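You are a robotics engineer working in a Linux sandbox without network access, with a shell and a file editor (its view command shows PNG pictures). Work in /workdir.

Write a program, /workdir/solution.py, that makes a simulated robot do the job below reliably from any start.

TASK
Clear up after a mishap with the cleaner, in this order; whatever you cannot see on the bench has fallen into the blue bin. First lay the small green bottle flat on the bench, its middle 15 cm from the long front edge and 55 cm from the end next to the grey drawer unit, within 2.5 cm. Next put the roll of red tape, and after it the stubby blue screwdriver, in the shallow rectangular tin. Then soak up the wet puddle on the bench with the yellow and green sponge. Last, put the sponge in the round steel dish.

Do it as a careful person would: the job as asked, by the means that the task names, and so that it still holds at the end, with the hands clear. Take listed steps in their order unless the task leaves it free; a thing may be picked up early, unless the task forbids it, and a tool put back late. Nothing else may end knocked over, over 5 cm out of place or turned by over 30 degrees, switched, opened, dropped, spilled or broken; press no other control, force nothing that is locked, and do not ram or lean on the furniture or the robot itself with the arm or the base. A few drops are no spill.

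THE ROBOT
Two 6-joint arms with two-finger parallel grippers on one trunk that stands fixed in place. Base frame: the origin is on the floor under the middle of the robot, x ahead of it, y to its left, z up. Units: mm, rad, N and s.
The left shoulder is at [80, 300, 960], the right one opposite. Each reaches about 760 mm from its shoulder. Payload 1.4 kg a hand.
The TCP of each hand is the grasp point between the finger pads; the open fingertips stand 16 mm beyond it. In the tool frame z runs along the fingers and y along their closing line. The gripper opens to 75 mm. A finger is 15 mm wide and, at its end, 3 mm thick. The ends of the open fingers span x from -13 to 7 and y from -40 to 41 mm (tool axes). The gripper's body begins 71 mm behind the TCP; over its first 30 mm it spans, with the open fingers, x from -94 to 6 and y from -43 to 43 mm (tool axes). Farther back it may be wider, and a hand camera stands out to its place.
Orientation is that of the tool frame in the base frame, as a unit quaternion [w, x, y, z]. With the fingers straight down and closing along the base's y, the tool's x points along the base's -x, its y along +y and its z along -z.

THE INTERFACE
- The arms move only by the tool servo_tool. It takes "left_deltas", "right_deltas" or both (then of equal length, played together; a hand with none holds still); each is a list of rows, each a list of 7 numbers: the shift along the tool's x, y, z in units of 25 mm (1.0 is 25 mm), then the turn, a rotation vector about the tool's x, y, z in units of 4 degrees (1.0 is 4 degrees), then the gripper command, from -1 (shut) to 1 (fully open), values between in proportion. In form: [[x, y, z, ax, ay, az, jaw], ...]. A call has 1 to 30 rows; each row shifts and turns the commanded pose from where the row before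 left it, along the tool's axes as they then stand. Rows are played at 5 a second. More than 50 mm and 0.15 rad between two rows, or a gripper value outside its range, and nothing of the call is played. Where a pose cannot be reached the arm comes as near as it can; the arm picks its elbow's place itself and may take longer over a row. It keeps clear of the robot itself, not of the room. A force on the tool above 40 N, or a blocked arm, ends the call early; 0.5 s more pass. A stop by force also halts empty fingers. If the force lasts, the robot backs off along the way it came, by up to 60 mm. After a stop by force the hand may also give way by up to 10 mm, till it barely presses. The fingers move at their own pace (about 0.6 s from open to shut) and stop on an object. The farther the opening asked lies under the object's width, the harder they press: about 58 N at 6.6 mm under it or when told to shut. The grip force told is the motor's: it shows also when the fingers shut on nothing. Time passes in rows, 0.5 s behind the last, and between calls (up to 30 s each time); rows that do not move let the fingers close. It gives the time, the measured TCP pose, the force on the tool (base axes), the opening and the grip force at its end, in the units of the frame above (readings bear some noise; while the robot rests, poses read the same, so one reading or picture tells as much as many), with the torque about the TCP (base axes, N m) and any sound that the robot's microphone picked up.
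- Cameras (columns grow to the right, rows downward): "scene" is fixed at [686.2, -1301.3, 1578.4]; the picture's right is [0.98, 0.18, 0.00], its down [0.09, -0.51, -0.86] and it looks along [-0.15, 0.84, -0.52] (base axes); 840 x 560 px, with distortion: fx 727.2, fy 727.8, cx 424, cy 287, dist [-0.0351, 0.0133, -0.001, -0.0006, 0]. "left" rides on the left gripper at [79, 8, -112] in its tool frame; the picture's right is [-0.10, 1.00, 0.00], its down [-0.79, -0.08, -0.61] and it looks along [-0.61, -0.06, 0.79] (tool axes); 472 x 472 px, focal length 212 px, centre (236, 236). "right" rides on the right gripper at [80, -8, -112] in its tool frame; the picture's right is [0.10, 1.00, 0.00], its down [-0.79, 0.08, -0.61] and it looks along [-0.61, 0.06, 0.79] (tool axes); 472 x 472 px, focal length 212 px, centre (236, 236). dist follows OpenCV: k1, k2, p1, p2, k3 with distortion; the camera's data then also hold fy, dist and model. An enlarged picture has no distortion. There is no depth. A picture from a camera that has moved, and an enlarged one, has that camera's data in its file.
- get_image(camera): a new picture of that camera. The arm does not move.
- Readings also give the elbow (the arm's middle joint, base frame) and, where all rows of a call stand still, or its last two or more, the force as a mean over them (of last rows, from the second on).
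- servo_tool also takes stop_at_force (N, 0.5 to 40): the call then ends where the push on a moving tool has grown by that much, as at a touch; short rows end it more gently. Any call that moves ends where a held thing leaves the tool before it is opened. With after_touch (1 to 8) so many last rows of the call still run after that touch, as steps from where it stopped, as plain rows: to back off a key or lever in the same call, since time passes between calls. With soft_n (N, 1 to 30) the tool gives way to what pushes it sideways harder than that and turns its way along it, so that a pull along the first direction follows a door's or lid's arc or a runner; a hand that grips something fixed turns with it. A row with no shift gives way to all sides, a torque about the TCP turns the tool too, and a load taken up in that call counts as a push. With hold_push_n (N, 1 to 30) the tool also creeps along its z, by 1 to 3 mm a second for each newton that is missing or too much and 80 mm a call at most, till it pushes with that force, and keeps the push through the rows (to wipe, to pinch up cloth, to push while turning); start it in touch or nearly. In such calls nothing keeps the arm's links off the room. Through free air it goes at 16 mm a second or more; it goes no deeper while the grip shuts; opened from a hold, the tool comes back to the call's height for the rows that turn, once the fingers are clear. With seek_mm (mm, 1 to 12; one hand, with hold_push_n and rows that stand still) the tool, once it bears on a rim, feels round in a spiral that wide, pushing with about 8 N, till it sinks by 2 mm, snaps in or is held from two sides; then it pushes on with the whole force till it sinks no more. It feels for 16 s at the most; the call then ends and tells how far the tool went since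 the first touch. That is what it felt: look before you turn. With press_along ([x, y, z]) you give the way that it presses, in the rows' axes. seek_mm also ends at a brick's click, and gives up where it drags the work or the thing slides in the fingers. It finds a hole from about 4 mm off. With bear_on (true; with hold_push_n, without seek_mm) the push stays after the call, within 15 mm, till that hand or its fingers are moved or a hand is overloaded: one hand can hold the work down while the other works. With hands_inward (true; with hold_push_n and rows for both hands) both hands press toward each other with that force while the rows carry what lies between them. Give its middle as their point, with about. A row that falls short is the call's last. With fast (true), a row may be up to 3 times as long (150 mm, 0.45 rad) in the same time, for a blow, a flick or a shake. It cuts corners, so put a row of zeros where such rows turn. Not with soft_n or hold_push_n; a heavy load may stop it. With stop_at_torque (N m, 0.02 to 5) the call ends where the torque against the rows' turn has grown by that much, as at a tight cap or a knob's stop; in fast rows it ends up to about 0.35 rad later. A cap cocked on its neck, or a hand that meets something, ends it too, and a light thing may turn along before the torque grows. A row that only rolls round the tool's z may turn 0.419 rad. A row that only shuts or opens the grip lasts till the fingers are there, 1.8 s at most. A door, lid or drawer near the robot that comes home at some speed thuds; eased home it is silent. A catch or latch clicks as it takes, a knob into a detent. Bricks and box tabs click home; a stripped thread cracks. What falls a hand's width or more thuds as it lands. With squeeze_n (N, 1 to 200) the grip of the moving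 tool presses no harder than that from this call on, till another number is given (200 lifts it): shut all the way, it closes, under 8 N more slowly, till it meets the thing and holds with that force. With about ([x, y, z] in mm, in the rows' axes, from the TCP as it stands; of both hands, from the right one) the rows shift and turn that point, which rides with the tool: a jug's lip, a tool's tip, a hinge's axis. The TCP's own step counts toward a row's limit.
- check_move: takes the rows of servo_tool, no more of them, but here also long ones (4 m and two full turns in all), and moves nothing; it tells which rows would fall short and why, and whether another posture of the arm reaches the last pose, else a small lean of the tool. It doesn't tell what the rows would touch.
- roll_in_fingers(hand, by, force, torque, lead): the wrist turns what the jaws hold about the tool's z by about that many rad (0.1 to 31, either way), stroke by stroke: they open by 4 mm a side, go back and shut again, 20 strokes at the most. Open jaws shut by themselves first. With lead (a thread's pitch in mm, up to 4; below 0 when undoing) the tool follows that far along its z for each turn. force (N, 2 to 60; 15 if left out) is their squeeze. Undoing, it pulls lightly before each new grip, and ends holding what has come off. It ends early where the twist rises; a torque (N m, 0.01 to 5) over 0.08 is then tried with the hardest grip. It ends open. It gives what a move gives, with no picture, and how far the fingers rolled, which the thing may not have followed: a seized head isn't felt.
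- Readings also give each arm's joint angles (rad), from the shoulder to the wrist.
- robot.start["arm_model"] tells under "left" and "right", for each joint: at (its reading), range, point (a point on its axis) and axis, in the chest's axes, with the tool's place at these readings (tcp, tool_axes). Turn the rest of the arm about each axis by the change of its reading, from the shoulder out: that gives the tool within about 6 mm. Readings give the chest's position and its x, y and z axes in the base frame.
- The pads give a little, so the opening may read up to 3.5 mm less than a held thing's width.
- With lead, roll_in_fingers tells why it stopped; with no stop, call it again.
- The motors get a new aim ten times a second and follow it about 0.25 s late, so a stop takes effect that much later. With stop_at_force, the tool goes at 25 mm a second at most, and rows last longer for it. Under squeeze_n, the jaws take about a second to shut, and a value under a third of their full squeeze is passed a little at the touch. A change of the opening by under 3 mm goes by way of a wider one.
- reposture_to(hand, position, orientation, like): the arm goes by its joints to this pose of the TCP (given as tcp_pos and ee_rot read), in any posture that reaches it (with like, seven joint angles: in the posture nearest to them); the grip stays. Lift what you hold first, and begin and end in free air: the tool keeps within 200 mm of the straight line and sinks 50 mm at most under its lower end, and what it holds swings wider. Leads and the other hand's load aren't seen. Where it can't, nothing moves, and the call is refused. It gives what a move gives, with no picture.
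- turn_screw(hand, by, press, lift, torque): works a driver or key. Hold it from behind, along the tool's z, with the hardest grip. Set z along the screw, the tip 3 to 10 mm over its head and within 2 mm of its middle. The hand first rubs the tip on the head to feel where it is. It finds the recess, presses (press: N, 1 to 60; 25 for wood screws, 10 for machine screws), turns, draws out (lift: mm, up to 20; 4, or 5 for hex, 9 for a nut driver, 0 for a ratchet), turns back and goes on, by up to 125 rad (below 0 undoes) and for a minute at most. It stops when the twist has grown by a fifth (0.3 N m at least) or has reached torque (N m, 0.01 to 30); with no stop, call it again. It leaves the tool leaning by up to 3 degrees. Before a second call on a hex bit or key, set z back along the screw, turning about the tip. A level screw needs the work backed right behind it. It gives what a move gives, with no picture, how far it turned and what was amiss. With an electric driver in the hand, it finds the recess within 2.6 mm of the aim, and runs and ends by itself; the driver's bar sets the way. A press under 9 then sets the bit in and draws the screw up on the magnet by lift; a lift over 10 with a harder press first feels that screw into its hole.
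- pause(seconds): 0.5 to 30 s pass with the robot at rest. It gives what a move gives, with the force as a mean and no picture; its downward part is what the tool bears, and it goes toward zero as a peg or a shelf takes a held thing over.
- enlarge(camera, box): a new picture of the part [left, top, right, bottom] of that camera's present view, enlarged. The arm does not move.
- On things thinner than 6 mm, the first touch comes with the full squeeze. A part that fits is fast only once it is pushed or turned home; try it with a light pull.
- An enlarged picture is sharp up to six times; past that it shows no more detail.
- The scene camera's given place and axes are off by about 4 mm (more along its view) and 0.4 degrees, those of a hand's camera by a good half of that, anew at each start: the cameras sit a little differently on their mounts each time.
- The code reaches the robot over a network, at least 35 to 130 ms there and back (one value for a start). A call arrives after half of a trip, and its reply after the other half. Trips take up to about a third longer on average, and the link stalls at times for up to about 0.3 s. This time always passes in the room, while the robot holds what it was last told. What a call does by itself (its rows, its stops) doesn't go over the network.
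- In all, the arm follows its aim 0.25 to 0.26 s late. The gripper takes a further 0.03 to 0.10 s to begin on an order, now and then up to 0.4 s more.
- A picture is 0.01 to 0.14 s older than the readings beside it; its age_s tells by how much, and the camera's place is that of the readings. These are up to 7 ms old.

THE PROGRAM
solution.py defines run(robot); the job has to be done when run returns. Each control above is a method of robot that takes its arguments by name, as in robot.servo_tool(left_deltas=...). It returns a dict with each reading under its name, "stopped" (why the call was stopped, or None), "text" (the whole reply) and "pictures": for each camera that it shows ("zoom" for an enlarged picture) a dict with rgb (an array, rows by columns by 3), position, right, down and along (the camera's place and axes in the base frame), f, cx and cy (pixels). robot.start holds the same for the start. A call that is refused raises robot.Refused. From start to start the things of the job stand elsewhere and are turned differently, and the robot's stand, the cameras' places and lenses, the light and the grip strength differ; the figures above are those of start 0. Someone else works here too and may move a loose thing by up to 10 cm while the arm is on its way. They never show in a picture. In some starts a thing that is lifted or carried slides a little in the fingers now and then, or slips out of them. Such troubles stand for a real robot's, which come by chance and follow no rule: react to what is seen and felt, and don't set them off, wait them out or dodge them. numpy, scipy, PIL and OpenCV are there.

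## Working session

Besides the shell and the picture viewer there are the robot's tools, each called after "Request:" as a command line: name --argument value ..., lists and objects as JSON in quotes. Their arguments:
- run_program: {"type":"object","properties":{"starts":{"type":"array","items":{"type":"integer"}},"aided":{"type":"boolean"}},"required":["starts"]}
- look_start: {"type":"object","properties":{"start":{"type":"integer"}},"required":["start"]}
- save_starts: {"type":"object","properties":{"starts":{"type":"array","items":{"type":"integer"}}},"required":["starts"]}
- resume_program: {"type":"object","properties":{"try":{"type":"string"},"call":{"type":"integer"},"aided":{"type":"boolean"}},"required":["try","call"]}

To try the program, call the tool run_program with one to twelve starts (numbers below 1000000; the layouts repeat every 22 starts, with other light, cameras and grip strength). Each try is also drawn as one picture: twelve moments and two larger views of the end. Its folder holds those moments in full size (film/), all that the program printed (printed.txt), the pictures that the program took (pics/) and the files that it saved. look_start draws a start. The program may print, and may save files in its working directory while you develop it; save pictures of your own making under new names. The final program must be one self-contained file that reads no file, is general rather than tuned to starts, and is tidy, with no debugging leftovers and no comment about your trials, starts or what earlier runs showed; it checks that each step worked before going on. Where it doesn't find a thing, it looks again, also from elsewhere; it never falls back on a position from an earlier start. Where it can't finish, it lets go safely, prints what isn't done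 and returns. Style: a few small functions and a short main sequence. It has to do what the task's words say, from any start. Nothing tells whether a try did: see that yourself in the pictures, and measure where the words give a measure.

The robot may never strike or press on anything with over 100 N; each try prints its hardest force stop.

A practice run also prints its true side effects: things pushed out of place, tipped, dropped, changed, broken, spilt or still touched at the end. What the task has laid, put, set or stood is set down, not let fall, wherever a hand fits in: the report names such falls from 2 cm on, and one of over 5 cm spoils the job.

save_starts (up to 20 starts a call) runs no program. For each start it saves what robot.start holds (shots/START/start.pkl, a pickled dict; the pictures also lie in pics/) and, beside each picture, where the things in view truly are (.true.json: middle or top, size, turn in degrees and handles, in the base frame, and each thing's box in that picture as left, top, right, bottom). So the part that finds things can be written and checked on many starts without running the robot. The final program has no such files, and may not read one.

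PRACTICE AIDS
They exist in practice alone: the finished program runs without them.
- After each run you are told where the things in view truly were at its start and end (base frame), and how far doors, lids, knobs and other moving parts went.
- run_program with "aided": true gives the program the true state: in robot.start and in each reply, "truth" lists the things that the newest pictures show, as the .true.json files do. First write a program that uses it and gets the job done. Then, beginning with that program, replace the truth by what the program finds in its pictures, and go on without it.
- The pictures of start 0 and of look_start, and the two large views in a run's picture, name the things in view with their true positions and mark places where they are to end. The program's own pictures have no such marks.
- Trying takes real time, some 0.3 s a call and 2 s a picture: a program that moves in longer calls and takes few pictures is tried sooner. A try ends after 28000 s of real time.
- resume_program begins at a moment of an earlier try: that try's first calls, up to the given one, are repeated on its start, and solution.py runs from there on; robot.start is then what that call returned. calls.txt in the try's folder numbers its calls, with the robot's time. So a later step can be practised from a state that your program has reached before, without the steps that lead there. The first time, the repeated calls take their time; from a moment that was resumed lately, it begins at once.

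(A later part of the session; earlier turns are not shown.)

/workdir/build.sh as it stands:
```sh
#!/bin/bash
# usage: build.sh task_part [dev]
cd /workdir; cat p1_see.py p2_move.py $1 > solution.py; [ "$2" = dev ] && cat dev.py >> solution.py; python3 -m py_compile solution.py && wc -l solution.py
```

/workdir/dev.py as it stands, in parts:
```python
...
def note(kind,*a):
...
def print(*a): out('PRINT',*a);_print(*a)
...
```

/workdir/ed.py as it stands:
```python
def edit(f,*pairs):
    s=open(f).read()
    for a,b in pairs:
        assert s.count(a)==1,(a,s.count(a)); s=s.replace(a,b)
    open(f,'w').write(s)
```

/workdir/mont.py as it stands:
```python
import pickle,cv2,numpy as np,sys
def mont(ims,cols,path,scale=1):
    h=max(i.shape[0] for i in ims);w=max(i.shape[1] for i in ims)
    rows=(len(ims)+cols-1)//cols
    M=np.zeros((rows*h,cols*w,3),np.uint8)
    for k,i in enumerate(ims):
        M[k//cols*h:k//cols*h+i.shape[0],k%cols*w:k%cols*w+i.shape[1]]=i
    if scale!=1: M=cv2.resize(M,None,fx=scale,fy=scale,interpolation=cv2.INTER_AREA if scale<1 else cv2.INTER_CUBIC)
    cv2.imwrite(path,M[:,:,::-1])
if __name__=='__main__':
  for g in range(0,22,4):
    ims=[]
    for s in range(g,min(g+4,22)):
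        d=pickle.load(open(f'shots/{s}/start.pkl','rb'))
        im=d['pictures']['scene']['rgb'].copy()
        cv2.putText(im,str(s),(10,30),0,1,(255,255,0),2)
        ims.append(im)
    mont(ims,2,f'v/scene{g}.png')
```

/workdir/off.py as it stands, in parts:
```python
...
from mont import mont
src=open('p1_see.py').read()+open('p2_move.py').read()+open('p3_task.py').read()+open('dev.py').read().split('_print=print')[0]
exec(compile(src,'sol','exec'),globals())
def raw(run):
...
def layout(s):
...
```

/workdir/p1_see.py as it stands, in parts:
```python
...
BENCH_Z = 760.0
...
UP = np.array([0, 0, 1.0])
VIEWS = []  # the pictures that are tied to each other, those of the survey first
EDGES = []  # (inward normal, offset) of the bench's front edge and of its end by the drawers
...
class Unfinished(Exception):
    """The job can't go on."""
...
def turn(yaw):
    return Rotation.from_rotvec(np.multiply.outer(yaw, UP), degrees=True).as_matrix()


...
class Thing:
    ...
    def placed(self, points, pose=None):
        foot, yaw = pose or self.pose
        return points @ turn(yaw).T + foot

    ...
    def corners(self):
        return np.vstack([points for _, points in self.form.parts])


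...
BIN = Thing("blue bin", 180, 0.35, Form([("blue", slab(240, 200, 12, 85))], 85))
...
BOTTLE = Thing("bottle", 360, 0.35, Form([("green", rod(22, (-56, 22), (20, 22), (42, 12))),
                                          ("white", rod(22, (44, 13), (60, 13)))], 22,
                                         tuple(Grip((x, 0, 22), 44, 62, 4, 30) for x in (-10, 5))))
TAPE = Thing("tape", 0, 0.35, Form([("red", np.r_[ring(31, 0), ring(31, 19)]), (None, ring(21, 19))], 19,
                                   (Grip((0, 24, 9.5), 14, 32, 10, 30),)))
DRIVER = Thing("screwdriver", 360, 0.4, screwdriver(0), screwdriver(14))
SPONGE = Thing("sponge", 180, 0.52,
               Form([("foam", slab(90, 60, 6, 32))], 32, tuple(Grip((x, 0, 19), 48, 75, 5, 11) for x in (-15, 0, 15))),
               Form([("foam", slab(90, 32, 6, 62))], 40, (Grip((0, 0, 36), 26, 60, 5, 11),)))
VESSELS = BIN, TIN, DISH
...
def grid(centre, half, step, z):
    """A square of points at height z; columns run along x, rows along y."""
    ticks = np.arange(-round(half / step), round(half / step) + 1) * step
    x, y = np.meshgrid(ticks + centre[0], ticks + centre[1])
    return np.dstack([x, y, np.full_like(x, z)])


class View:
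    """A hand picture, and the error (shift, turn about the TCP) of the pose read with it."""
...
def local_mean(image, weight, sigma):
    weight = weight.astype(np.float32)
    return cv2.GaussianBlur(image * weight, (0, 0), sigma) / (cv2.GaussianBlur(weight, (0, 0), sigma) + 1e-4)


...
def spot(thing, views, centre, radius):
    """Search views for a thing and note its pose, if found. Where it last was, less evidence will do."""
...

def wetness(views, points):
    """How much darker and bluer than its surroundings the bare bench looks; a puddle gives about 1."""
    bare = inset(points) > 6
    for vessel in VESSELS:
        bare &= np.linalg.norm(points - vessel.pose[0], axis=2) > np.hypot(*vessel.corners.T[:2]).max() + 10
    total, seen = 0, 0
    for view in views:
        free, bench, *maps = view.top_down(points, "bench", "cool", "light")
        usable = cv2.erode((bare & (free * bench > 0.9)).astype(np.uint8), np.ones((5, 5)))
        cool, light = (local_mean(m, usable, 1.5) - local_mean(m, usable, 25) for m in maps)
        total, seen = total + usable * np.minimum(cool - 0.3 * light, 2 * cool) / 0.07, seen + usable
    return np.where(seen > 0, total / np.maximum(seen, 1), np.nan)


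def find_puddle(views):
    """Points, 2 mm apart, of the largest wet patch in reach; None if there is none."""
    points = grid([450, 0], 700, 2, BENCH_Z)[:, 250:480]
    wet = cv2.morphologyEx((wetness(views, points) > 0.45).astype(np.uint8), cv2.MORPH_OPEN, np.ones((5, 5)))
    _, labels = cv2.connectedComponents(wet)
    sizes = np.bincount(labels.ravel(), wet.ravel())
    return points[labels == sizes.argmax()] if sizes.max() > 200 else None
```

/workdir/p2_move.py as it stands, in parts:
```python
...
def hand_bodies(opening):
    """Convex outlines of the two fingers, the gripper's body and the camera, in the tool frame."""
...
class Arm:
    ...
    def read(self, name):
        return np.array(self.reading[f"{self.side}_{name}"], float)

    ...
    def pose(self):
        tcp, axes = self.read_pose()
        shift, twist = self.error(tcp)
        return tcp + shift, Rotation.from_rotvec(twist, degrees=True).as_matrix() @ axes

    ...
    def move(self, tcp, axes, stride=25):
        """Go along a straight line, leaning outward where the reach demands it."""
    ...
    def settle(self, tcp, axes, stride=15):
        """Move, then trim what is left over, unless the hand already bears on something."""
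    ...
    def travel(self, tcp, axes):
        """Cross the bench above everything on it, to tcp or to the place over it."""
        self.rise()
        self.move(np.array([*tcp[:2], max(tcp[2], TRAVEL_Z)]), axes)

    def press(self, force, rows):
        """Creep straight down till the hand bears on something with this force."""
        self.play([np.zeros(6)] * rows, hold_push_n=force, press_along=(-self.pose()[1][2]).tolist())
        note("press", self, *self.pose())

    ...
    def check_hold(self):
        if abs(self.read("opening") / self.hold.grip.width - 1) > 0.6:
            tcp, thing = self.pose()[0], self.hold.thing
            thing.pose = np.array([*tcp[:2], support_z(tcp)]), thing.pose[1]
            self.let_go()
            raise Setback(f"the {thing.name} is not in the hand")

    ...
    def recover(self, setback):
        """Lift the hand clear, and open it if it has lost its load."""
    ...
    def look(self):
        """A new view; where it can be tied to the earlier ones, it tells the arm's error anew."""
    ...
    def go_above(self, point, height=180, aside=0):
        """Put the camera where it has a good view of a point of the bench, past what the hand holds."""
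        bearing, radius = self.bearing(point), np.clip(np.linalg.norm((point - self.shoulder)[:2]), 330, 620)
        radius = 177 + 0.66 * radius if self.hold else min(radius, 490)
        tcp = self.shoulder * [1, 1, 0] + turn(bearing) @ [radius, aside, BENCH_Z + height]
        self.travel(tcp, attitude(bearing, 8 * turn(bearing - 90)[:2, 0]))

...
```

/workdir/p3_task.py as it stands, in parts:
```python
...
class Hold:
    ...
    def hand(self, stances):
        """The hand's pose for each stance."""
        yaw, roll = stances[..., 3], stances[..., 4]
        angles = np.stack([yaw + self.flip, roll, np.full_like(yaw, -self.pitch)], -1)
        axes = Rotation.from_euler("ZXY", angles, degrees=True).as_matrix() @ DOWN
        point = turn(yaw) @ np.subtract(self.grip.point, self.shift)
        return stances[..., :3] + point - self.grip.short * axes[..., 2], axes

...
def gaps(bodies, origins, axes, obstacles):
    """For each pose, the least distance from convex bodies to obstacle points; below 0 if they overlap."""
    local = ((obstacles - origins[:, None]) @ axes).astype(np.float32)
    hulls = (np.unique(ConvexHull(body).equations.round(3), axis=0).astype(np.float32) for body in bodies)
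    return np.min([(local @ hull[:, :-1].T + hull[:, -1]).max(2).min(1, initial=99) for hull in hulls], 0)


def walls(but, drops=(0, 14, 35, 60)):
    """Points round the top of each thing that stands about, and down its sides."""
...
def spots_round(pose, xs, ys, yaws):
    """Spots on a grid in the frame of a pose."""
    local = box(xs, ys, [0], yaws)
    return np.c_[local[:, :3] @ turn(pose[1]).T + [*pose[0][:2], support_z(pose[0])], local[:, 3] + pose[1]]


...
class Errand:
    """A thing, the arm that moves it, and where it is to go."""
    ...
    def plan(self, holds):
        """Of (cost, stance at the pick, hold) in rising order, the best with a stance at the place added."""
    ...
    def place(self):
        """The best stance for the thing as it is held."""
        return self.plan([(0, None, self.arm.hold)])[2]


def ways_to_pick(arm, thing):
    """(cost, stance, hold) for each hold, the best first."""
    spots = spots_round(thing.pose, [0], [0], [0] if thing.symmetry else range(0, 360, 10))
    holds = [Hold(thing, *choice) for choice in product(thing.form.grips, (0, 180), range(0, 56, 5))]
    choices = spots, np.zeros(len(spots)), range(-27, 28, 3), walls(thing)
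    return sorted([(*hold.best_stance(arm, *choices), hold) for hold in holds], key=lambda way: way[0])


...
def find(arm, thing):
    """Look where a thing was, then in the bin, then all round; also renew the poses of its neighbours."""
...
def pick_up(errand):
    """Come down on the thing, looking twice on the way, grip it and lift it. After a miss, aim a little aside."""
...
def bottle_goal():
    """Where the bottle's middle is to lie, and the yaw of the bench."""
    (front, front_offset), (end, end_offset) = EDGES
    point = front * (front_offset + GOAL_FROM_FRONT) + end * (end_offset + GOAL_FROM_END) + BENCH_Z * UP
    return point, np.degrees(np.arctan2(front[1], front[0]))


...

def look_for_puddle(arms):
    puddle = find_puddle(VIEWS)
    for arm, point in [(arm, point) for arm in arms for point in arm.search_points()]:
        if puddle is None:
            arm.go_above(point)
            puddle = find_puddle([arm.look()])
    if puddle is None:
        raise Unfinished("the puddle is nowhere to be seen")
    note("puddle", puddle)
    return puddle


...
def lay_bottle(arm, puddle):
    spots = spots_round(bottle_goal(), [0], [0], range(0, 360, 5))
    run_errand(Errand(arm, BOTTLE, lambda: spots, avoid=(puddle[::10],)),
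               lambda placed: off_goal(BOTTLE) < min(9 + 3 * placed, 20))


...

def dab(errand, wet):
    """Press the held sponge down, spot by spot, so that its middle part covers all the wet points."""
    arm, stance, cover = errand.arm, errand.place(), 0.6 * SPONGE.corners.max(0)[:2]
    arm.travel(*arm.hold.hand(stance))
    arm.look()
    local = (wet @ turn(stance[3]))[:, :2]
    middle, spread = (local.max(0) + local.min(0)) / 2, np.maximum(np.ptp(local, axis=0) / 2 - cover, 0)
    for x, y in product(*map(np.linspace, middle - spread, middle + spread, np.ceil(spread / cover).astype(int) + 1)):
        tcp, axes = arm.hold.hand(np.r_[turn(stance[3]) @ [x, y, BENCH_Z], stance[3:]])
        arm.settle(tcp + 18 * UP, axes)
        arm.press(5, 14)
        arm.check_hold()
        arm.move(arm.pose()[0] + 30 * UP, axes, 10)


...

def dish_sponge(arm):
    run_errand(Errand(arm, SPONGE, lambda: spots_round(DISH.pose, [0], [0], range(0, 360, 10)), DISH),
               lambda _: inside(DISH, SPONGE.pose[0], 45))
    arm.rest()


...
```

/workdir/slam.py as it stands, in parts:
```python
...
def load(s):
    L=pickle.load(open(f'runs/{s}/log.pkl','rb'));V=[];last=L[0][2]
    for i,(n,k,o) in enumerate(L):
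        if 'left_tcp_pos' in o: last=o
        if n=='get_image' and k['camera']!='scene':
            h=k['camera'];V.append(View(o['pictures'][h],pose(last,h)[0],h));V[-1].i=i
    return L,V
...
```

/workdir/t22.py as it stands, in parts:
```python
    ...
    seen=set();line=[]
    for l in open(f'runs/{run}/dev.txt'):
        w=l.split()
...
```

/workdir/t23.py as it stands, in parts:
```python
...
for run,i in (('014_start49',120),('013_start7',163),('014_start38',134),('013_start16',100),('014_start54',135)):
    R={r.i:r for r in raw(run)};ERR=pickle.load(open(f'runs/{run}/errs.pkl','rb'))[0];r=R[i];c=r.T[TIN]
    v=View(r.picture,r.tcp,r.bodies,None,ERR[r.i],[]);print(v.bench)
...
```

View /workdir/v/show.png

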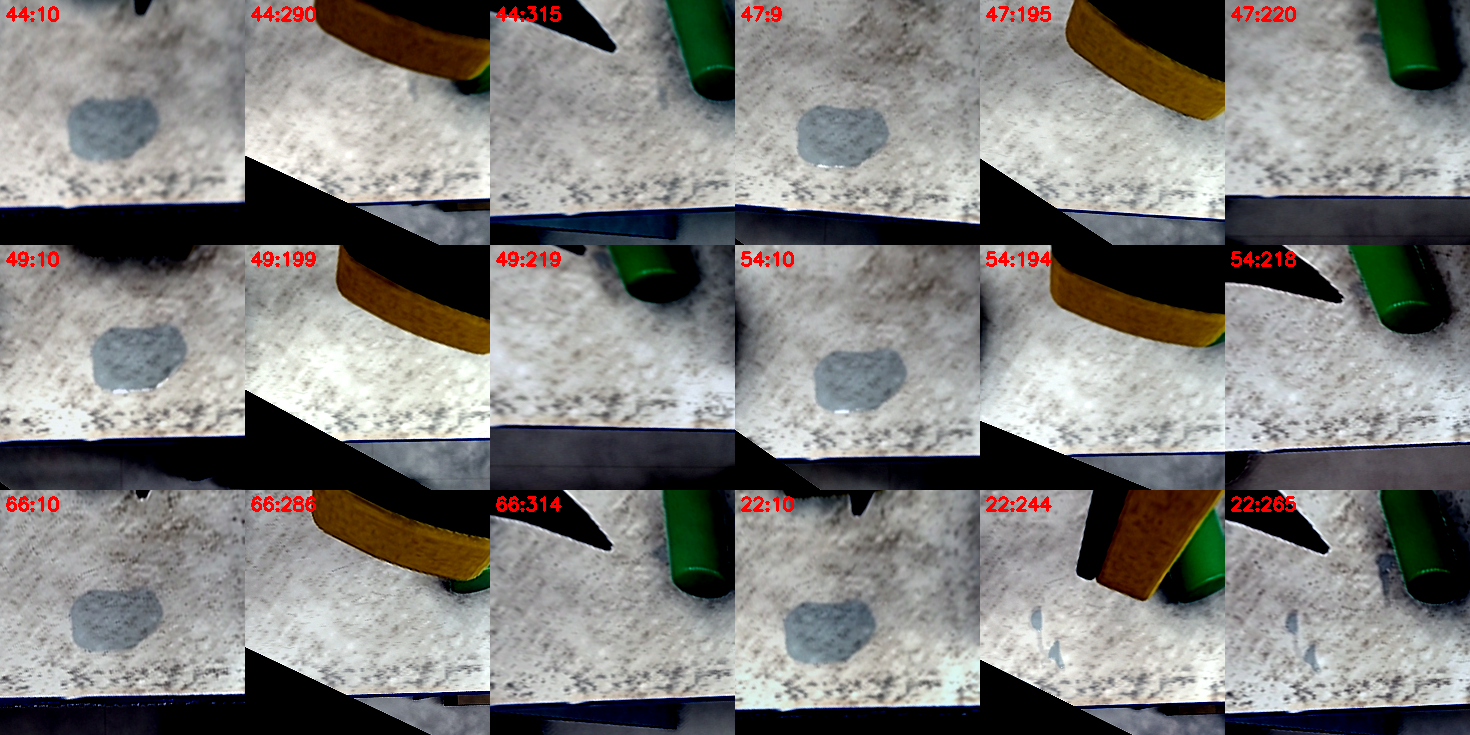

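```bash
cd /workdir && export OMP_NUM_THREADS=1 && cat > pud2.py <<'E'
import sys,pickle,cv2,re,numpy as np
from mont import mont
ims=[]
for a in sys.argv[1:]:
    r,sel=a.split(':')
    L=pickle.load(open(f'runs/{r}/log.pkl','rb'));D=open(f'runs/{r}/dev.txt').read()
    c=np.array([float(x) for x in re.search(r'puddle \(\d+, array\(\[([^\]]*)\]',D).group(1).split(',')])+[30,-20,0]
    for i in map(int,sel.split(',')):
        P=L[i][2]['pictures'][L[i][1]['camera']];t=np.arange(-100,100,.8);x,y=np.meshgrid(t,-t,indexing='ij')
        q=(np.dstack([c[0]-x,c[1]+y,0*x+760])-P['position'])@np.array([P['right'],P['down'],P['along']]).T
        im=cv2.remap(P['rgb'],(q[...,:2]/q[...,2:]*P['f']+236).astype(np.float32),None,cv2.INTER_CUBIC)
        im=np.clip((im.astype(float)-np.percentile(im,70,(0,1)))*2.2+170,0,255).astype(np.uint8)
        cv2.putText(im,r.split('start')[1]+':'+str(i),(5,20),0,.6,(255,0,0),2);ims.append(im)
mont(ims,6,'v/show.png',1.0)
E
for r in 014_start47 014_start44; do grep "look\|press" runs/$r/dev.txt | awk '{printf "%s%s%s ",$1,substr($2,1,1),$3}'; echo; done; sed -n '/PLAN sponge/,$p' runs/014_start47/dev.txt | awk '$1>=168 && $1<=200' | sed 's/  */ /g' | cut -c1-100
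```

```text
15ll 18ll 20ll 30ll 32ll 41ll 44lr 47lr 51lr 59lr 65lr 78lr 80lr 83lr 85lr 92lr 94lr 99lr 113lr 115lr 118lr 121lr 130lr 132lr 138lr 152lr 155ll 158ll 160ll 167ll 170pl 173pl 177pl 182pl 187pl 190pl 195ll 197ll 199ll 201ll 203ll 217ll 220lr 
16ll 18ll 20ll 23ll 29ll 42ll 45ll 47ll 61ll 64ll 70ll 84ll 87ll 92ll 102ll 105ll 117ll 120lr 123lr 127lr 134lr 138lr 156lr 158lr 161lr 164lr 175lr 177lr 180lr 201lr 203lr 206lr 209lr 220lr 222lr 227lr 243lr 246ll 249ll 251ll 261ll 264pl 269pl 272pl 276pl 282pl 285pl 290ll 292ll 294ll 296ll 298ll 312ll 315lr 
168 move l [446. 142. 801.] [ 10. 4. -19.] d [1. 3. 2.] F [-1. -0. 2.] o 46.1 sp 114
169 trim l [444. 138. 798.] [ 10. 4. -19.] d [-1. -1. -1.] F [-1. 1. 1.] o 46.1 sp 114
170 press l [446. 137. 777.] [ 10. 3. -20.] d [0. 0. 0.] F [-2. 1. 6.] o 46.0 sp 119
171 move l [444. 139. 795.] [ 10. 4. -19.] d [ -2. 2. -11.] F [ 0. 1. -3.] o 45.8 sp 116
172 move l [449. 117. 799.] [ 10. 3. -20.] d [-0. 0. 0.] F [-4. 3. -0.] o 45.8 sp 105
173 press l [450. 117. 777.] [ 10. 3. -21.] d [0. 0. 0.] F [-2. 0. 6.] o 46.0 sp 109
174 move l [447. 119. 793.] [ 10. 4. -19.] d [ -3. 3. -14.] F [-1. 0. -2.] o 46.1 sp 105
175 move l [453. 94. 802.] [ 10. 3. -20.] d [ 0. -1. 3.] F [ 0. 0. -0.] o 46.1 sp 89
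176 trim l [454. 94. 800.] [ 10. 3. -20.] d [ 1. -1. 1.] F [-2. 1. 0.] o 46.1 sp 89
177 press l [456. 93. 777.] [ 10. 3. -20.] d [0. 0. 0.] F [-3. 1. 8.] o 46.2 sp 93
178 move l [451. 95. 794.] [ 10. 4. -19.] d [ -5. 2. -13.] F [-1. 1. -3.] o 46.2 sp 89
179 move l [446. 143. 798.] [ 10. 4. -19.] d [ 1. 5. -1.] F [-3. 1. -1.] o 46.2 sp 115
180 trim l [443. 137. 798.] [ 10. 3. -19.] d [-1. -2. -1.] F [ 4. -1. -2.] o 46.2 sp 115
181 trim l [445. 140. 799.] [ 10. 4. -20.] d [0. 1. 1.] F [ 5. -2. -1.] o 46.2 sp 116
182 press l [450. 139. 777.] [ 10. 3. -21.] d [0. 0. 0.] F [-1. 0. 4.] o 45.9 sp 124
183 move l [443. 142. 789.] [ 10. 4. -18.] d [ -6. 3. -18.] F [ 1. -1. -3.] o 46.0 sp 114
184 move l [450. 114. 801.] [ 10. 3. -20.] d [ 2. -3. 3.] F [-5. 2. 1.] o 46.0 sp 101
185 trim l [447. 118. 796.] [ 10. 4. -19.] d [-2. 1. -2.] F [ 0. 0. -0.] o 46.0 sp 103
186 trim l [449. 117. 797.] [ 10. 4. -20.] d [ 1. 0. -2.] F [-4. 0. -2.] o 46.0 sp 103
187 press l [455. 114. 777.] [ 10. 3. -22.] d [0. 0. 0.] F [-2. 0. 6.] o 46.2 sp 109
188 move l [448. 119. 787.] [ 10. 4. -18.] d [ -8. 5. -20.] F [-0. -1. -1.] o 45.9 sp 100
189 move l [453. 92. 800.] [ 10. 3. -20.] d [ 0. -2. 1.] F [-4. 4. 0.] o 45.9 sp 89
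190 press l [455. 92. 777.] [ 10. 3. -20.] d [0. 0. 0.] F [-1. 0. 6.] o 46.2 sp 94
191 move l [451. 95. 793.] [ 10. 4. -19.] d [ -4. 3. -14.] F [-0. 1. -2.] o 46.1 sp 90
192 move l [450. 95. 827.] [ 10. 4. -19.] d [-1. 1. -1.] F [ 4. -2. -3.] o 46.1 sp 83
193 move l [450. 95. 900.] [ 10. 4. -19.] d [-0. 1. -0.] F [-1. 0. -2.] o 46.1 sp 51
194 move l [467. 111. 931.] [-24. -5. -12.] d [-2. 0. 1.] F [ 6. -4. 2.] o 46.1 sp 7
195 look l [-0.4 -5.1 0.4 -3.2 -2.9 3.3] 882 120
196 move l [537. 250. 928.] [ -7. -2. -15.] d [ 5. 3. -2.] F [-13. 2. -4.] o 46.1 sp -1
197 look l [ 0.8 -1.9 0.8 -2.4 -3.5 3.3] 924 120
197 wet 0
198 move l [488. 325. 940.] [ 4. 0. -10.] d [-0. 0. 0.] F [-2. -1. -2.] o 46.1 sp -2
199 look l [ 2. -0.2 -0.8 -1.7 -4. 3.5] 1203 120
199 spot dish 0.36 [488. 325.] 0 err [ 0. -4.] 0 z781 tilt 0 
199 PLACE sponge 2.1 (0, 0, 16) 180 20 [488. 325. 772. 170. 0.] loc [0. 0.] 170
200 move l [485. 326. 904.] [-10. -4. -18.] d [-1. 0. 4.] F [ 3. -0. -1.] o 46.1 sp 63
```

```bash
cd /workdir && export OMP_NUM_THREADS=1 && python3 pud2.py 014_start47:9,41,59,78,115,167,195,220 014_start44:10,120,156,261,290,315 014_start49:42,73,122,219
```

```text
(no output)
```

View /workdir/v/show.png

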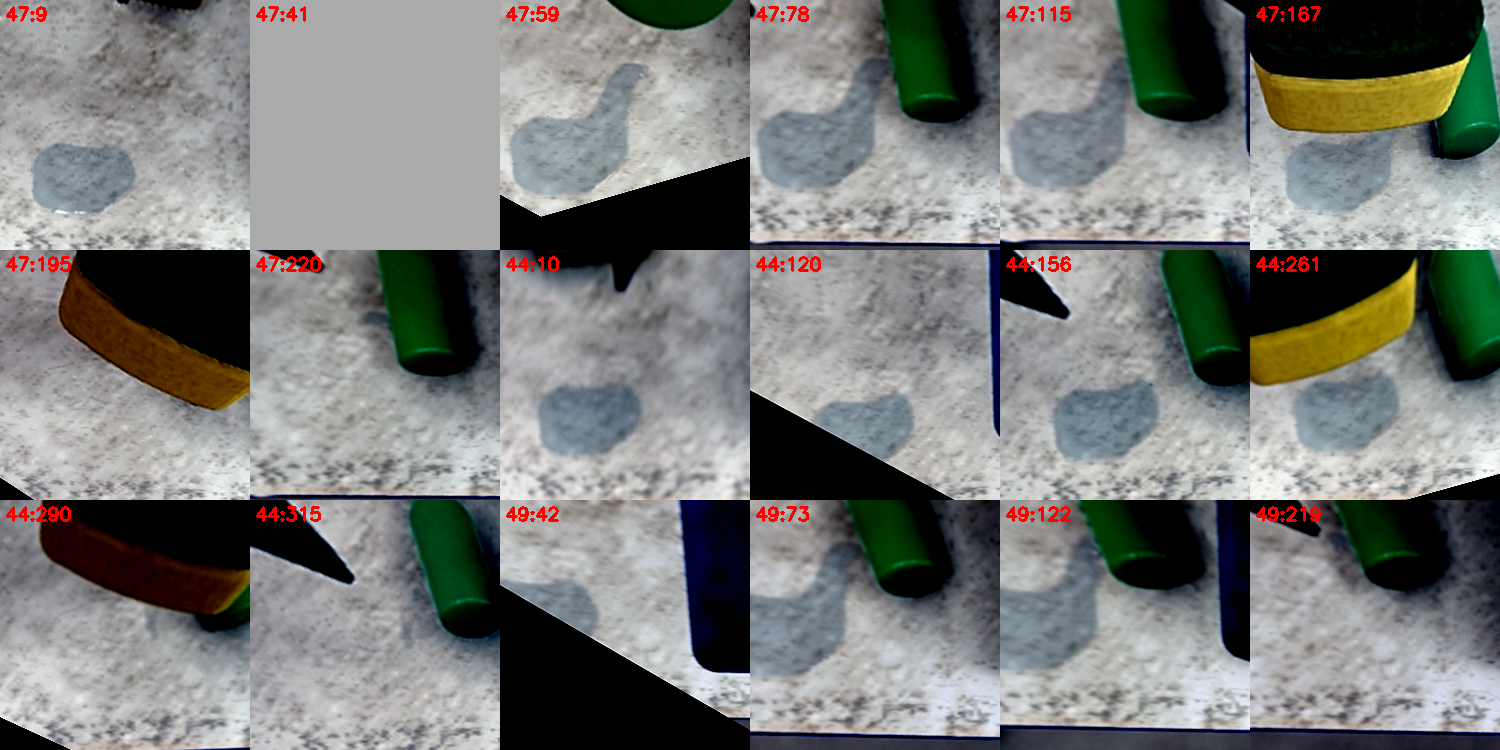

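```bash
cd /workdir && export OMP_NUM_THREADS=1 OPENBLAS_NUM_THREADS=1 && for d in runs/01[0-4]_*; do [ -f $d/dev.txt ] && echo $(basename $d) $(grep " puddle" $d/dev.txt | sed 's/.*goal//; s/array//g; s/  */ /g') $(grep "spot bottle" $d/dev.txt | tail -1 | cut -d' ' -f4- | sed 's/  */ /g; s/z78.*//'); done; cat > t25.py <<'E'
from off import *
ims=[]
for a in sys.argv[1:]:
    run,sel=a.split(':')
    R={r.i:r for r in raw(run)};ERR=pickle.load(open(f'runs/{run}/errs.pkl','rb'))[0]
    times={int(l.split()[0]):float(l.split()[1]) for l in open(f'runs/{run}/calls.txt') if l.split()[0].isdigit()}
    for i in map(int,sel.split(',')):
        r=R[i]
        for th in VESSELS:
            c=[q.T[th] for q in R.values() if th in q.T][0];th.pose=(np.r_[c[0][:2],760],c[1])
        B=BIN.pose[0];EDGES[:]=[(np.array([1.,0,0]),B[0]-140),(np.array([0,-1.,0]),-(B[1]+760))]
        v=View(r.picture,r.tcp,r.bodies,None,ERR[i],[]);pts=grid(B+[-40,270,0],150,2,760)
        lv=wetness([v],pts);g=np.nan_to_num(lv*150+60,nan=0).clip(0,255).astype(np.uint8);im=np.dstack([g,g,g]);im[np.isnan(lv)]=(0,0,90)
        im=cv2.resize(im[25:-25,25:-25],None,fx=2.5,fy=2.5,interpolation=cv2.INTER_NEAREST);cv2.circle(im,(int((50+100)*1.25),int((-60+100)*1.25)),3,(255,0,0),-1)
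        im=np.ascontiguousarray(im.transpose(1,0,2)[::-1,::-1]);cv2.putText(im,'%s:%d %ds'%(run.split('start')[1],i,times[i]),(5,20),0,.6,(255,255,0),2);ims.append(im)
mont(ims,6,'v/show.png',1.0)
E
grep -h "look" runs/014_start54/dev.txt | awk '{printf "%s%s ",$1,$3}'; echo; grep -h "look" runs/013_start7/dev.txt | awk '{printf "%s%s ",$1,$3}'
```

```text
010_start0 (([577.9, 30.5, 760. ]), np.float64(0.25)) true [580. 30. 802.] 0.34 LOW [586. 37.] 6 err [11. 3.] 0
010_start1 (([532.2, 35.7, 760. ]), np.float64(-0.25)) true [530. 30. 802.] 0.26 LOW [545. 43.] 20 err [14. 5.] 0
011_start0 (([577.9, 28.5, 760. ]), np.float64(0.25)) true [580. 30. 802.] 187 PRINT Stopped, because the screwdriver is nowhere to be seen. Not done: put the screwdriver in the tin, soak up the puddle, put the sponge in the dish, check the bottle. bottle 0.59 [574. 30.] 185 err [-3. 1.] 0
011_start1 (([530.2, 35.7, 760. ]), np.float64(-0.25)) true [530. 30. 802.] 295 PRINT Stopped, because the bench stays wet. Not done: soak up the puddle, put the sponge in the dish, check the bottle. bottle 0.49 [532. 39.] 25 err [ 2. -0.] -0
011_start16 (([532.1, -11.7, 760. ]), np.float64(0.25)) true [530. -20. 802.] 427 PRINT Stopped, because the bench stays wet. Not done: soak up the puddle, put the sponge in the dish, check the bottle. bottle 0.53 [532. -11.] 25 err [4. 0.] 0
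011_start4 (([478., 86., 760.]), np.float64(0.0)) true [480. 80. 802.] 277 PRINT Stopped, because the bench stays wet. Not done: soak up the puddle, put the sponge in the dish, check the bottle. bottle 0.53 [480. 84.] 25 err [1. 1.] 0
012_start0 (([577.9, 28.5, 760. ]), np.float64(0.25)) true [580. 30. 802.] 56 PRINT Stopped, because test over. Not done: lay the bottle flat, put the tape in the tin, put the screwdriver in the tin, soak up the puddle, put the sponge in the dish, check the bottle.
012_start22 (([580., 30., 760.]), np.float64(0.0)) true [580. 30. 802.] 190 PRINT Stopped, because the sponge could not be put in its place. Not done: clear the bottle's place, lay the bottle flat, put the tape in the tin, put the screwdriver in the tin, soak up the puddle, put the sponge in the dish, check the bottle.
013_start0 (([577.9, 28.5, 760. ]), np.float64(0.25)) true [580. 30. 802.] 0.41 [571. 38.] 5 err [-4. 2.] 0
013_start16 (([532.1, -11.7, 760. ]), np.float64(0.25)) true [530. -20. 802.] 0.57 [532. -14.] 25 err [5. 1.] 1
013_start22 (([580., 32., 760.]), np.float64(0.0)) true [580. 30. 802.] 0.40 [575. 34.] 15 err [0. 2.] 0
013_start7 (([578., 28., 760.]), np.float64(0.0)) true [580. 30. 802.] 0.44 [577. 30.] 16 err [0. 0.] 2
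013_start9 (([482., 32., 760.]), np.float64(0.0)) true [480. 30. 802.] 0.57 [480. 32.] 15 err [1. 0.] 0
014_start38 (([528.1, -11.7, 760. ]), np.float64(0.25)) true [530. -20. 802.] 221 PRINT Stopped, because the screwdriver could not be put in its place. Not done: put the screwdriver in the tin, soak up the puddle, put the sponge in the dish, check the bottle. bottle 0.57 [525. -6.] 25 err [2. 0.] 0
014_start44 (([582., 30., 760.]), np.float64(0.0)) true [580. 30. 802.] 0.45 [581. 26.] 15 err [1. 0.] -1
014_start47 (([528., 26., 760.]), np.float64(0.0)) true [530. 30. 802.] 0.55 [527. 28.] 10 err [ 0. -3.] 0
014_start49 (([530., 32., 760.]), np.float64(0.0)) true [530. 30. 802.] 0.48 [538. 36.] 22 err [ 1. -2.] 0
014_start54 (([528., 82., 760.]), np.float64(0.0)) true [530. 80. 802.] 0.43 [527. 88.] 20 err [-2. 0.] 1
014_start66 (([582., 32., 760.]), np.float64(0.0)) true [580. 30. 802.] 0.52 [577. 36.] 5 err [3. 2.] 1
16l 18l 20l 23l 26l 34l 36l 48l 51r 54r 56r 63r 69r 77r 79r 82r 86r 94r 96r 98r 111r 113r 117r 123r 131r 133r 135r 149r 152l 155l 157l 164l 194l 196l 198l 200l 206l 215l 218r 
16l 19l 25l 33l 35l 47l 50r 53r 55r 59r 62r 64r 71r 76r 85r 87r 90r 93r 100r 102r 104r 117r 119r 122r 128r 133r 136r 142r 149r 151r 153r 163r 166l 169l 171l 179l 208l 210l 212l 214l 216l 228l 231r 
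```

```bash
cd /workdir && export OMP_NUM_THREADS=1 OPENBLAS_NUM_THREADS=1 && python3 t25.py 014_start54:16,18,63,77,164,196 013_start7:16,19,71,85,179,210 014_start47:15,59,78,167,197,220
```

```text
(no output)
```

View /workdir/v/show.png

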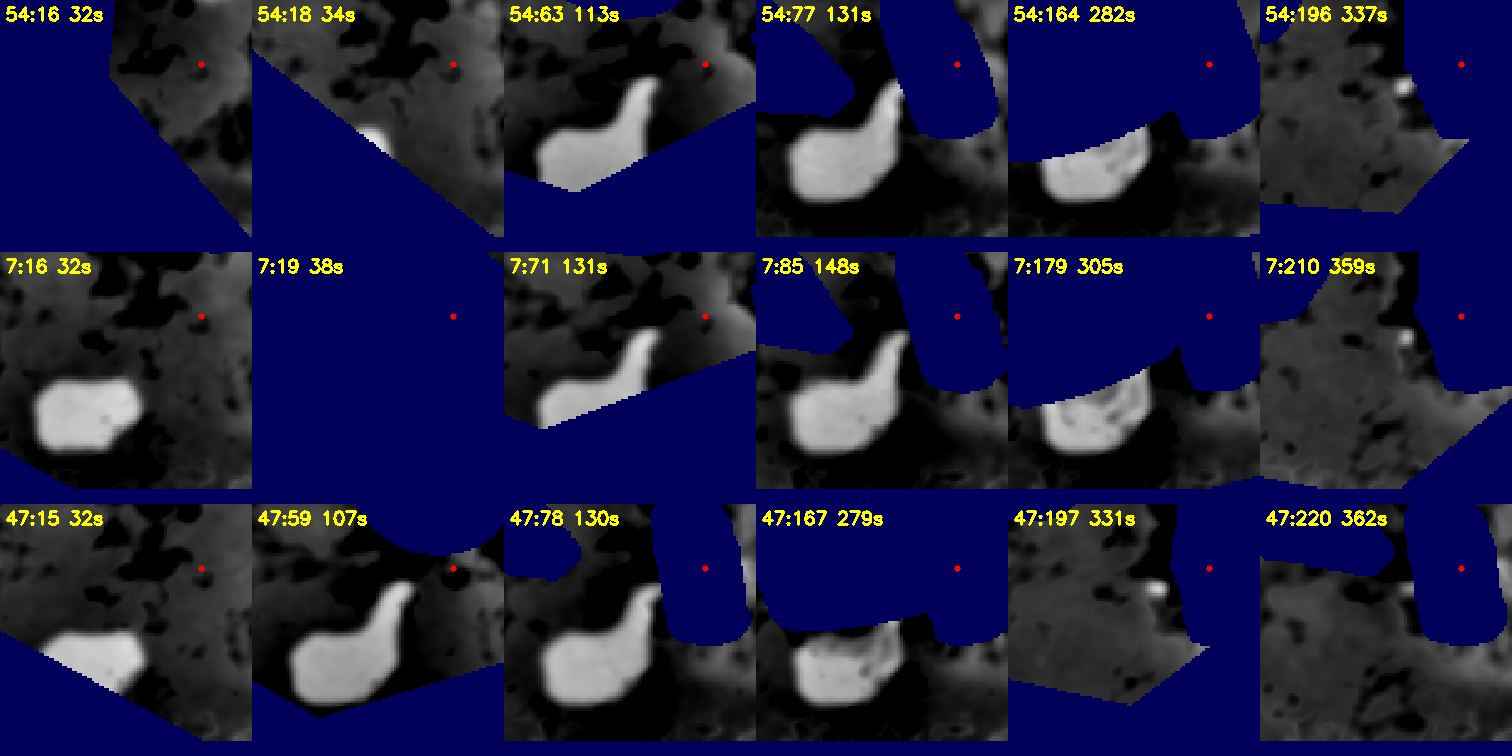

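```bash
cd /workdir && export OMP_NUM_THREADS=1 OPENBLAS_NUM_THREADS=1 && grep " wet " runs/013_*/dev.txt | tr '\n' ' '; grep -h "look l" runs/013_start22/dev.txt | awk '$1>225{printf "%s%s ",$1,$3}';  python3 t25.py 013_start22:244,246 014_start44:290,292 014_start66:286,288
```

```text
runs/013_start0/dev.txt:219 wet 0 runs/013_start16/dev.txt:201 wet 0 runs/013_start22/dev.txt:246 wet 0 runs/013_start7/dev.txt:210 wet 0 runs/013_start9/dev.txt:174 wet 0 228l 244l 246l 248l 250l 252l 262l 
```

View /workdir/v/show.png

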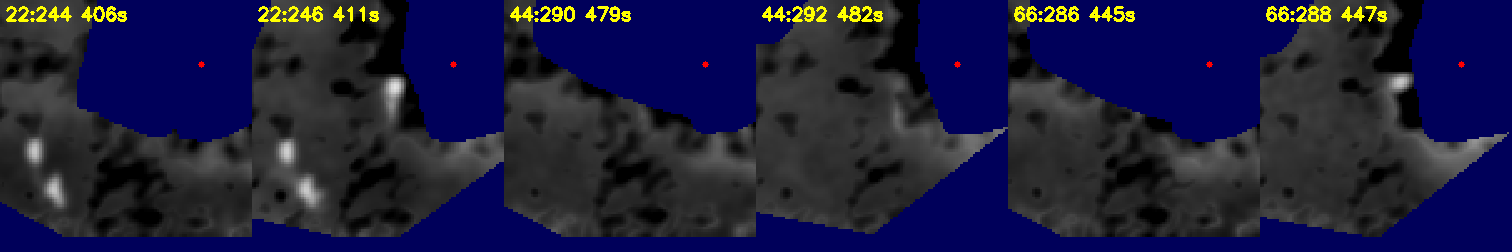

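```bash
cd /workdir && export OMP_NUM_THREADS=1 OPENBLAS_NUM_THREADS=1 && python3 - <<'E'
from ed import edit
edit('p1_see.py',
("""def wetness(views, points):
    \"\"\"How much darker and bluer than its surroundings the bare bench looks; a puddle gives about 1.\"\"\"
""","""def wetness(views, points, surroundings):
    \"\"\"How much darker and bluer than its surroundings the bare bench looks; a puddle gives about 1.\"\"\"
"""),
("local_mean(m, usable, 25) for","local_mean(m, usable, surroundings / 2) for"),
("(wetness(views, points) > 0.45)","(wetness(views, points, 50) > 0.45)"))
E
cat > t26.py <<'E'
from off import *
ims=[]
for run in sys.argv[2:]:
    R={r.i:r for r in raw(run)};ERR=pickle.load(open(f'runs/{run}/errs.pkl','rb'))[0]
    w=[int(l.split()[0]) for l in open(f'runs/{run}/dev.txt') if l.split()[1]=='wet'][0]
    ids=[i for i in R if i<=w][-2:]
    for th in VESSELS:
        c=[q.T[th] for q in R.values() if th in q.T][0];th.pose=(np.r_[c[0][:2],760],c[1])
    B=BIN.pose[0];EDGES[:]=[(np.array([1.,0,0]),B[0]-140),(np.array([0,-1.,0]),-(B[1]+760))]
    V=[View(R[i].picture,R[i].tcp,R[i].bodies,None,ERR[i],[]) for i in ids];pts=grid(B+[-40,270,0],150,2,760)
    lv=wetness(V,pts,float(sys.argv[1]));g=np.nan_to_num(lv*250+60,nan=0).clip(0,255).astype(np.uint8);im=np.dstack([g,g,g]);im[np.isnan(lv)]=(0,0,90)
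    m=cv2.morphologyEx((lv>0.25).astype(np.uint8),cv2.MORPH_OPEN,np.ones((2,2)));im[m>0,1:]//=2
    im=cv2.resize(im[25:-25,25:-25],None,fx=2.5,fy=2.5,interpolation=cv2.INTER_NEAREST)
    im=np.ascontiguousarray(im.transpose(1,0,2)[::-1,::-1]);cv2.putText(im,run[1:].replace('_start',':'),(5,20),0,.6,(255,255,0),2);ims.append(im)
mont(ims,5,'v/show.png',1.0)
E
python3 t26.py 12 013_start0 013_start16 013_start22 013_start7 013_start9 014_start44 014_start47 014_start49 014_start54 014_start66
```

```text
(no output)
```

View /workdir/v/show.png

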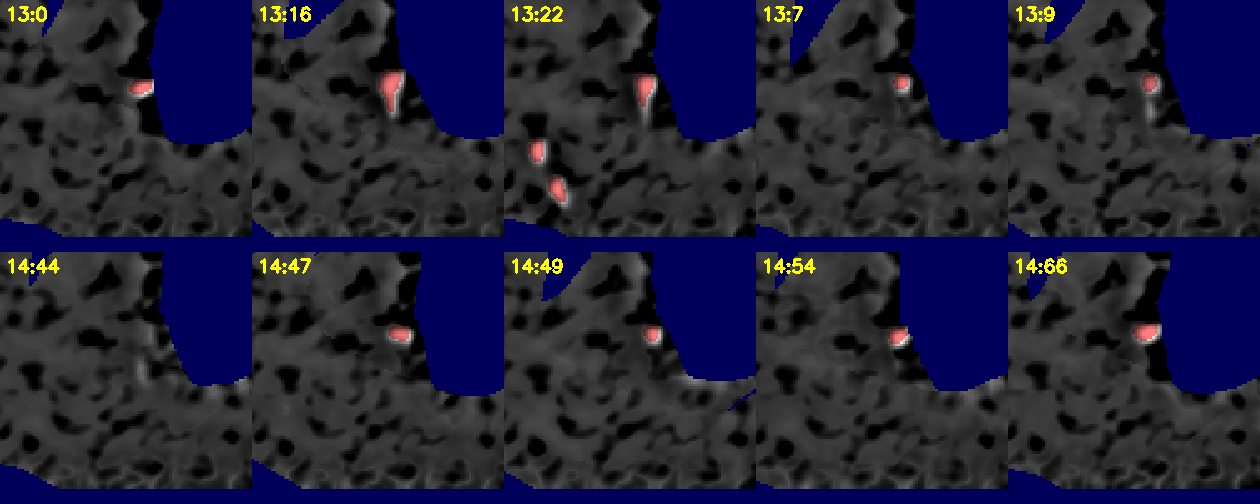

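```bash
cd /workdir && export OMP_NUM_THREADS=1 OPENBLAS_NUM_THREADS=1 && python3 - <<'E'
from ed import edit
s=open('p3_task.py').read()
a=s.index('def dab(errand');b=s.index('def dish_sponge')
s=s[:a]+'''def dab_stances(arm, wet, yaw):
    """A few stances that bring all wet points well under the sponge, as far as things nearby allow."""
    spots = spots_round((wet.mean(0), yaw), range(-60, 61, 3), range(-60, 61, 3), [0])
    stances, obstacles = np.c_[spots, np.zeros(len(spots))], walls(SPONGE)
    near = obstacles[np.linalg.norm(obstacles - wet.mean(0), axis=1) < 190]
    room = gaps(hand_bodies(arm.read("opening")) + arm.load, *arm.hold.hand(stances), near)
    stances, room = stances[room >= min(8, room.max())], room[room >= min(8, room.max())]
    depth = (SPONGE.corners.max(0) - abs((wet[::3] - stances[:, None, :3]) @ turn(yaw)))[..., :2].min(2)
    covered = depth >= np.clip(depth.max(0) - 2, -6, 12)
    while covered.any():
        best = (covered.sum(1) + room / 200).argmax()
        note("dab", stances[best], "room %.0f" % room[best], covered[best].sum(), "of", covered.shape[1], "least depth %.0f" % depth.max(0).min())
        yield stances[best]
        covered = covered[:, ~covered[best]]


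def dab(errand, wet):
    """Press the held sponge on the wet points, spot by spot."""
    arm, over = errand.arm, errand.place()
    arm.travel(*arm.hold.hand(over))
    arm.look()
    for stance in dab_stances(arm, wet, over[3]):
        tcp, axes = arm.hold.hand(stance)
        arm.settle(tcp + 18 * UP, axes)
        arm.press(5, 14)
        arm.check_hold()
        arm.move(arm.pose()[0] + 35 * UP, axes, 10)


def views_of(arm, puddle):
    """Two views, so that what the hand hides in one shows in the other."""
    for aside in (0, 150):
        arm.go_above(puddle.mean(0), 170, aside)
        yield arm.look()


def still_wet(arm, puddle):
    """The points in and about the puddle's place that look wet."""
    points = grid(puddle.mean(0), 150, 2, BENCH_Z)
    level = wetness(list(views_of(arm, puddle)), points, 12)
    near = cdist(points.reshape(-1, 3), puddle[::10]).min(1).reshape(level.shape) < 50
    wet = cv2.morphologyEx((near & (level > 0.23)).astype(np.uint8), cv2.MORPH_OPEN, np.ones((3, 3)))
    note("wet", level, wet)
    return points[wet > 0]


def soak_up(arm, puddle):
    """See where the puddle has run to, and dab till no more than drops are left; the sponge stays in the hand."""
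    wet = puddle = look_for_puddle([arm], list(views_of(arm, puddle)))
    errand = Errand(arm, SPONGE, lambda: spots_round((puddle.mean(0), 0), [0], [0], range(0, 360, 10)))
    for go in range(8):
        try:
            if not arm.hold:
                find(arm, SPONGE)
                pick_up(errand)
            dab(errand, wet)
            wet = still_wet(arm, puddle)
            if len(wet) <= 0.005 * go * len(puddle):
                return
        except Setback as setback:
            arm.recover(setback)
    raise Unfinished("the bench stays wet")


'''+s[b:]
open('p3_task.py','w').write(s)
edit('p3_task.py',
("""def look_for_puddle(arms):
    puddle = find_puddle(VIEWS)
""","""def look_for_puddle(arms, views):
    puddle = find_puddle(views)
"""),
("look_for_puddle(arms)\n","look_for_puddle(arms, VIEWS)\n"),
("""    spots = spots_round(bottle_goal(), [0], [0], range(0, 360, 5))
""","""    \"\"\"Aim a little wide of the puddle, to leave room for the sponge.\"\"\"
    goal, yaw = bottle_goal()
    away = goal - puddle.mean(0)
    spots = spots_round((goal + 9 * away / np.linalg.norm(away), yaw), [0], [0], range(0, 360, 5))
"""),
("min(9 + 3 * placed, 20)","min(13 + 2 * placed, 20)"))
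E
./build.sh p3_task.py dev; cat > t27.py <<'E'
from off import *
for s in (3,0,9,20):
    left,right,B,puddle=layout(s)
    t=np.array([B+[-50+k,268-0.45*k+w,760] for k in range(0,52,2) for w in range(-8,9,2)]);puddle=np.r_[puddle,t]
    BOTTLE.pose=(B+[16,203,760],15.);SPONGE.pose=(B+[-30,690,760],195.);DRIVER.pose=TAPE.pose=None
    e=Errand(left,SPONGE,lambda:spots_round((puddle.mean(0),0),[0],[0],range(0,360,10)))
    st,h,pl=e.plan(ways_to_pick(left,SPONGE));tcp,axes=h.hand(st);left.hold=h;left.load=[(SPONGE.placed(SPONGE.corners)-tcp)@axes];left.reading['left_opening']=46
    t0=time.time();list(dab_stances(left,puddle,pl[3]));print(s,B,time.time()-t0);print('\n'.join(OUT));OUT.clear()
E
python3 t27.py
```

```text
1133 solution.py
3 [ 520. -180.    0.] 0.9106464385986328
  0 PLAN sponge 1.7 (0, 0, 19) 180 20 [490. 510. 760. 195.   0.] [460. 112. 760. 200.   0.] 
  0 dab [447.8 120.6 760.  200.    0. ] room 54 164 of 369 least depth -2
  0 dab [465.7  88.8 760.  200.    0. ] room 19 98 of 205 least depth -2
  0 dab [436.7 142.1 760.  200.    0. ] room 61 65 of 107 least depth -2
  0 dab [512.1  93.  760.  200.    0. ] room 10 42 of 42 least depth -2
0 [ 570. -180.    0.] 0.5444278717041016
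  0 PLAN sponge 1.7 (0, 0, 19) 180 20 [540. 510. 760. 195.   0.] [510. 112. 760. 200.   0.] 
  0 dab [497.8 120.6 760.  200.    0. ] room 54 164 of 369 least depth -2
  0 dab [515.7  88.8 760.  200.    0. ] room 19 98 of 205 least depth -2
  0 dab [485.7 145.  760.  200.    0. ] room 76 65 of 107 least depth -2
  0 dab [562.1  93.  760.  200.    0. ] room 10 42 of 42 least depth -2
9 [ 470. -180.    0.] 0.5994882583618164
  0 PLAN sponge 1.7 (0, 0, 19) 180 20 [440. 510. 760. 195.   0.] [410. 112. 760. 200.   0.] 
  0 dab [397.8 120.6 760.  200.    0. ] room 54 164 of 369 least depth -2
  0 dab [415.7  88.8 760.  200.    0. ] room 19 98 of 205 least depth -2
  0 dab [386.7 142.1 760.  200.    0. ] room 63 65 of 107 least depth -2
  0 dab [462.1  93.  760.  200.    0. ] room 10 42 of 42 least depth -2
20 [ 470. -130.    0.] 0.4438023567199707
  0 PLAN sponge 3.1 (0, 0, 19) 180 30 [440. 560. 760. 195.   0.] [410. 162. 760. 200.   0.] 
  0 dab [397.8 170.6 760.  200.    0. ] room 55 164 of 369 least depth -2
  0 dab [415.7 138.8 760.  200.    0. ] room 19 98 of 205 least depth -2
  0 dab [383.7 200.6 760.  200.    0. ] room 87 65 of 107 least depth -2
  0 dab [467.7 145.  760.  200.    0. ] room 8 40 of 42 least depth -2
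  0 dab [402.6 130.9 760.  200.    0. ] room 20 2 of 2 least depth -2
```

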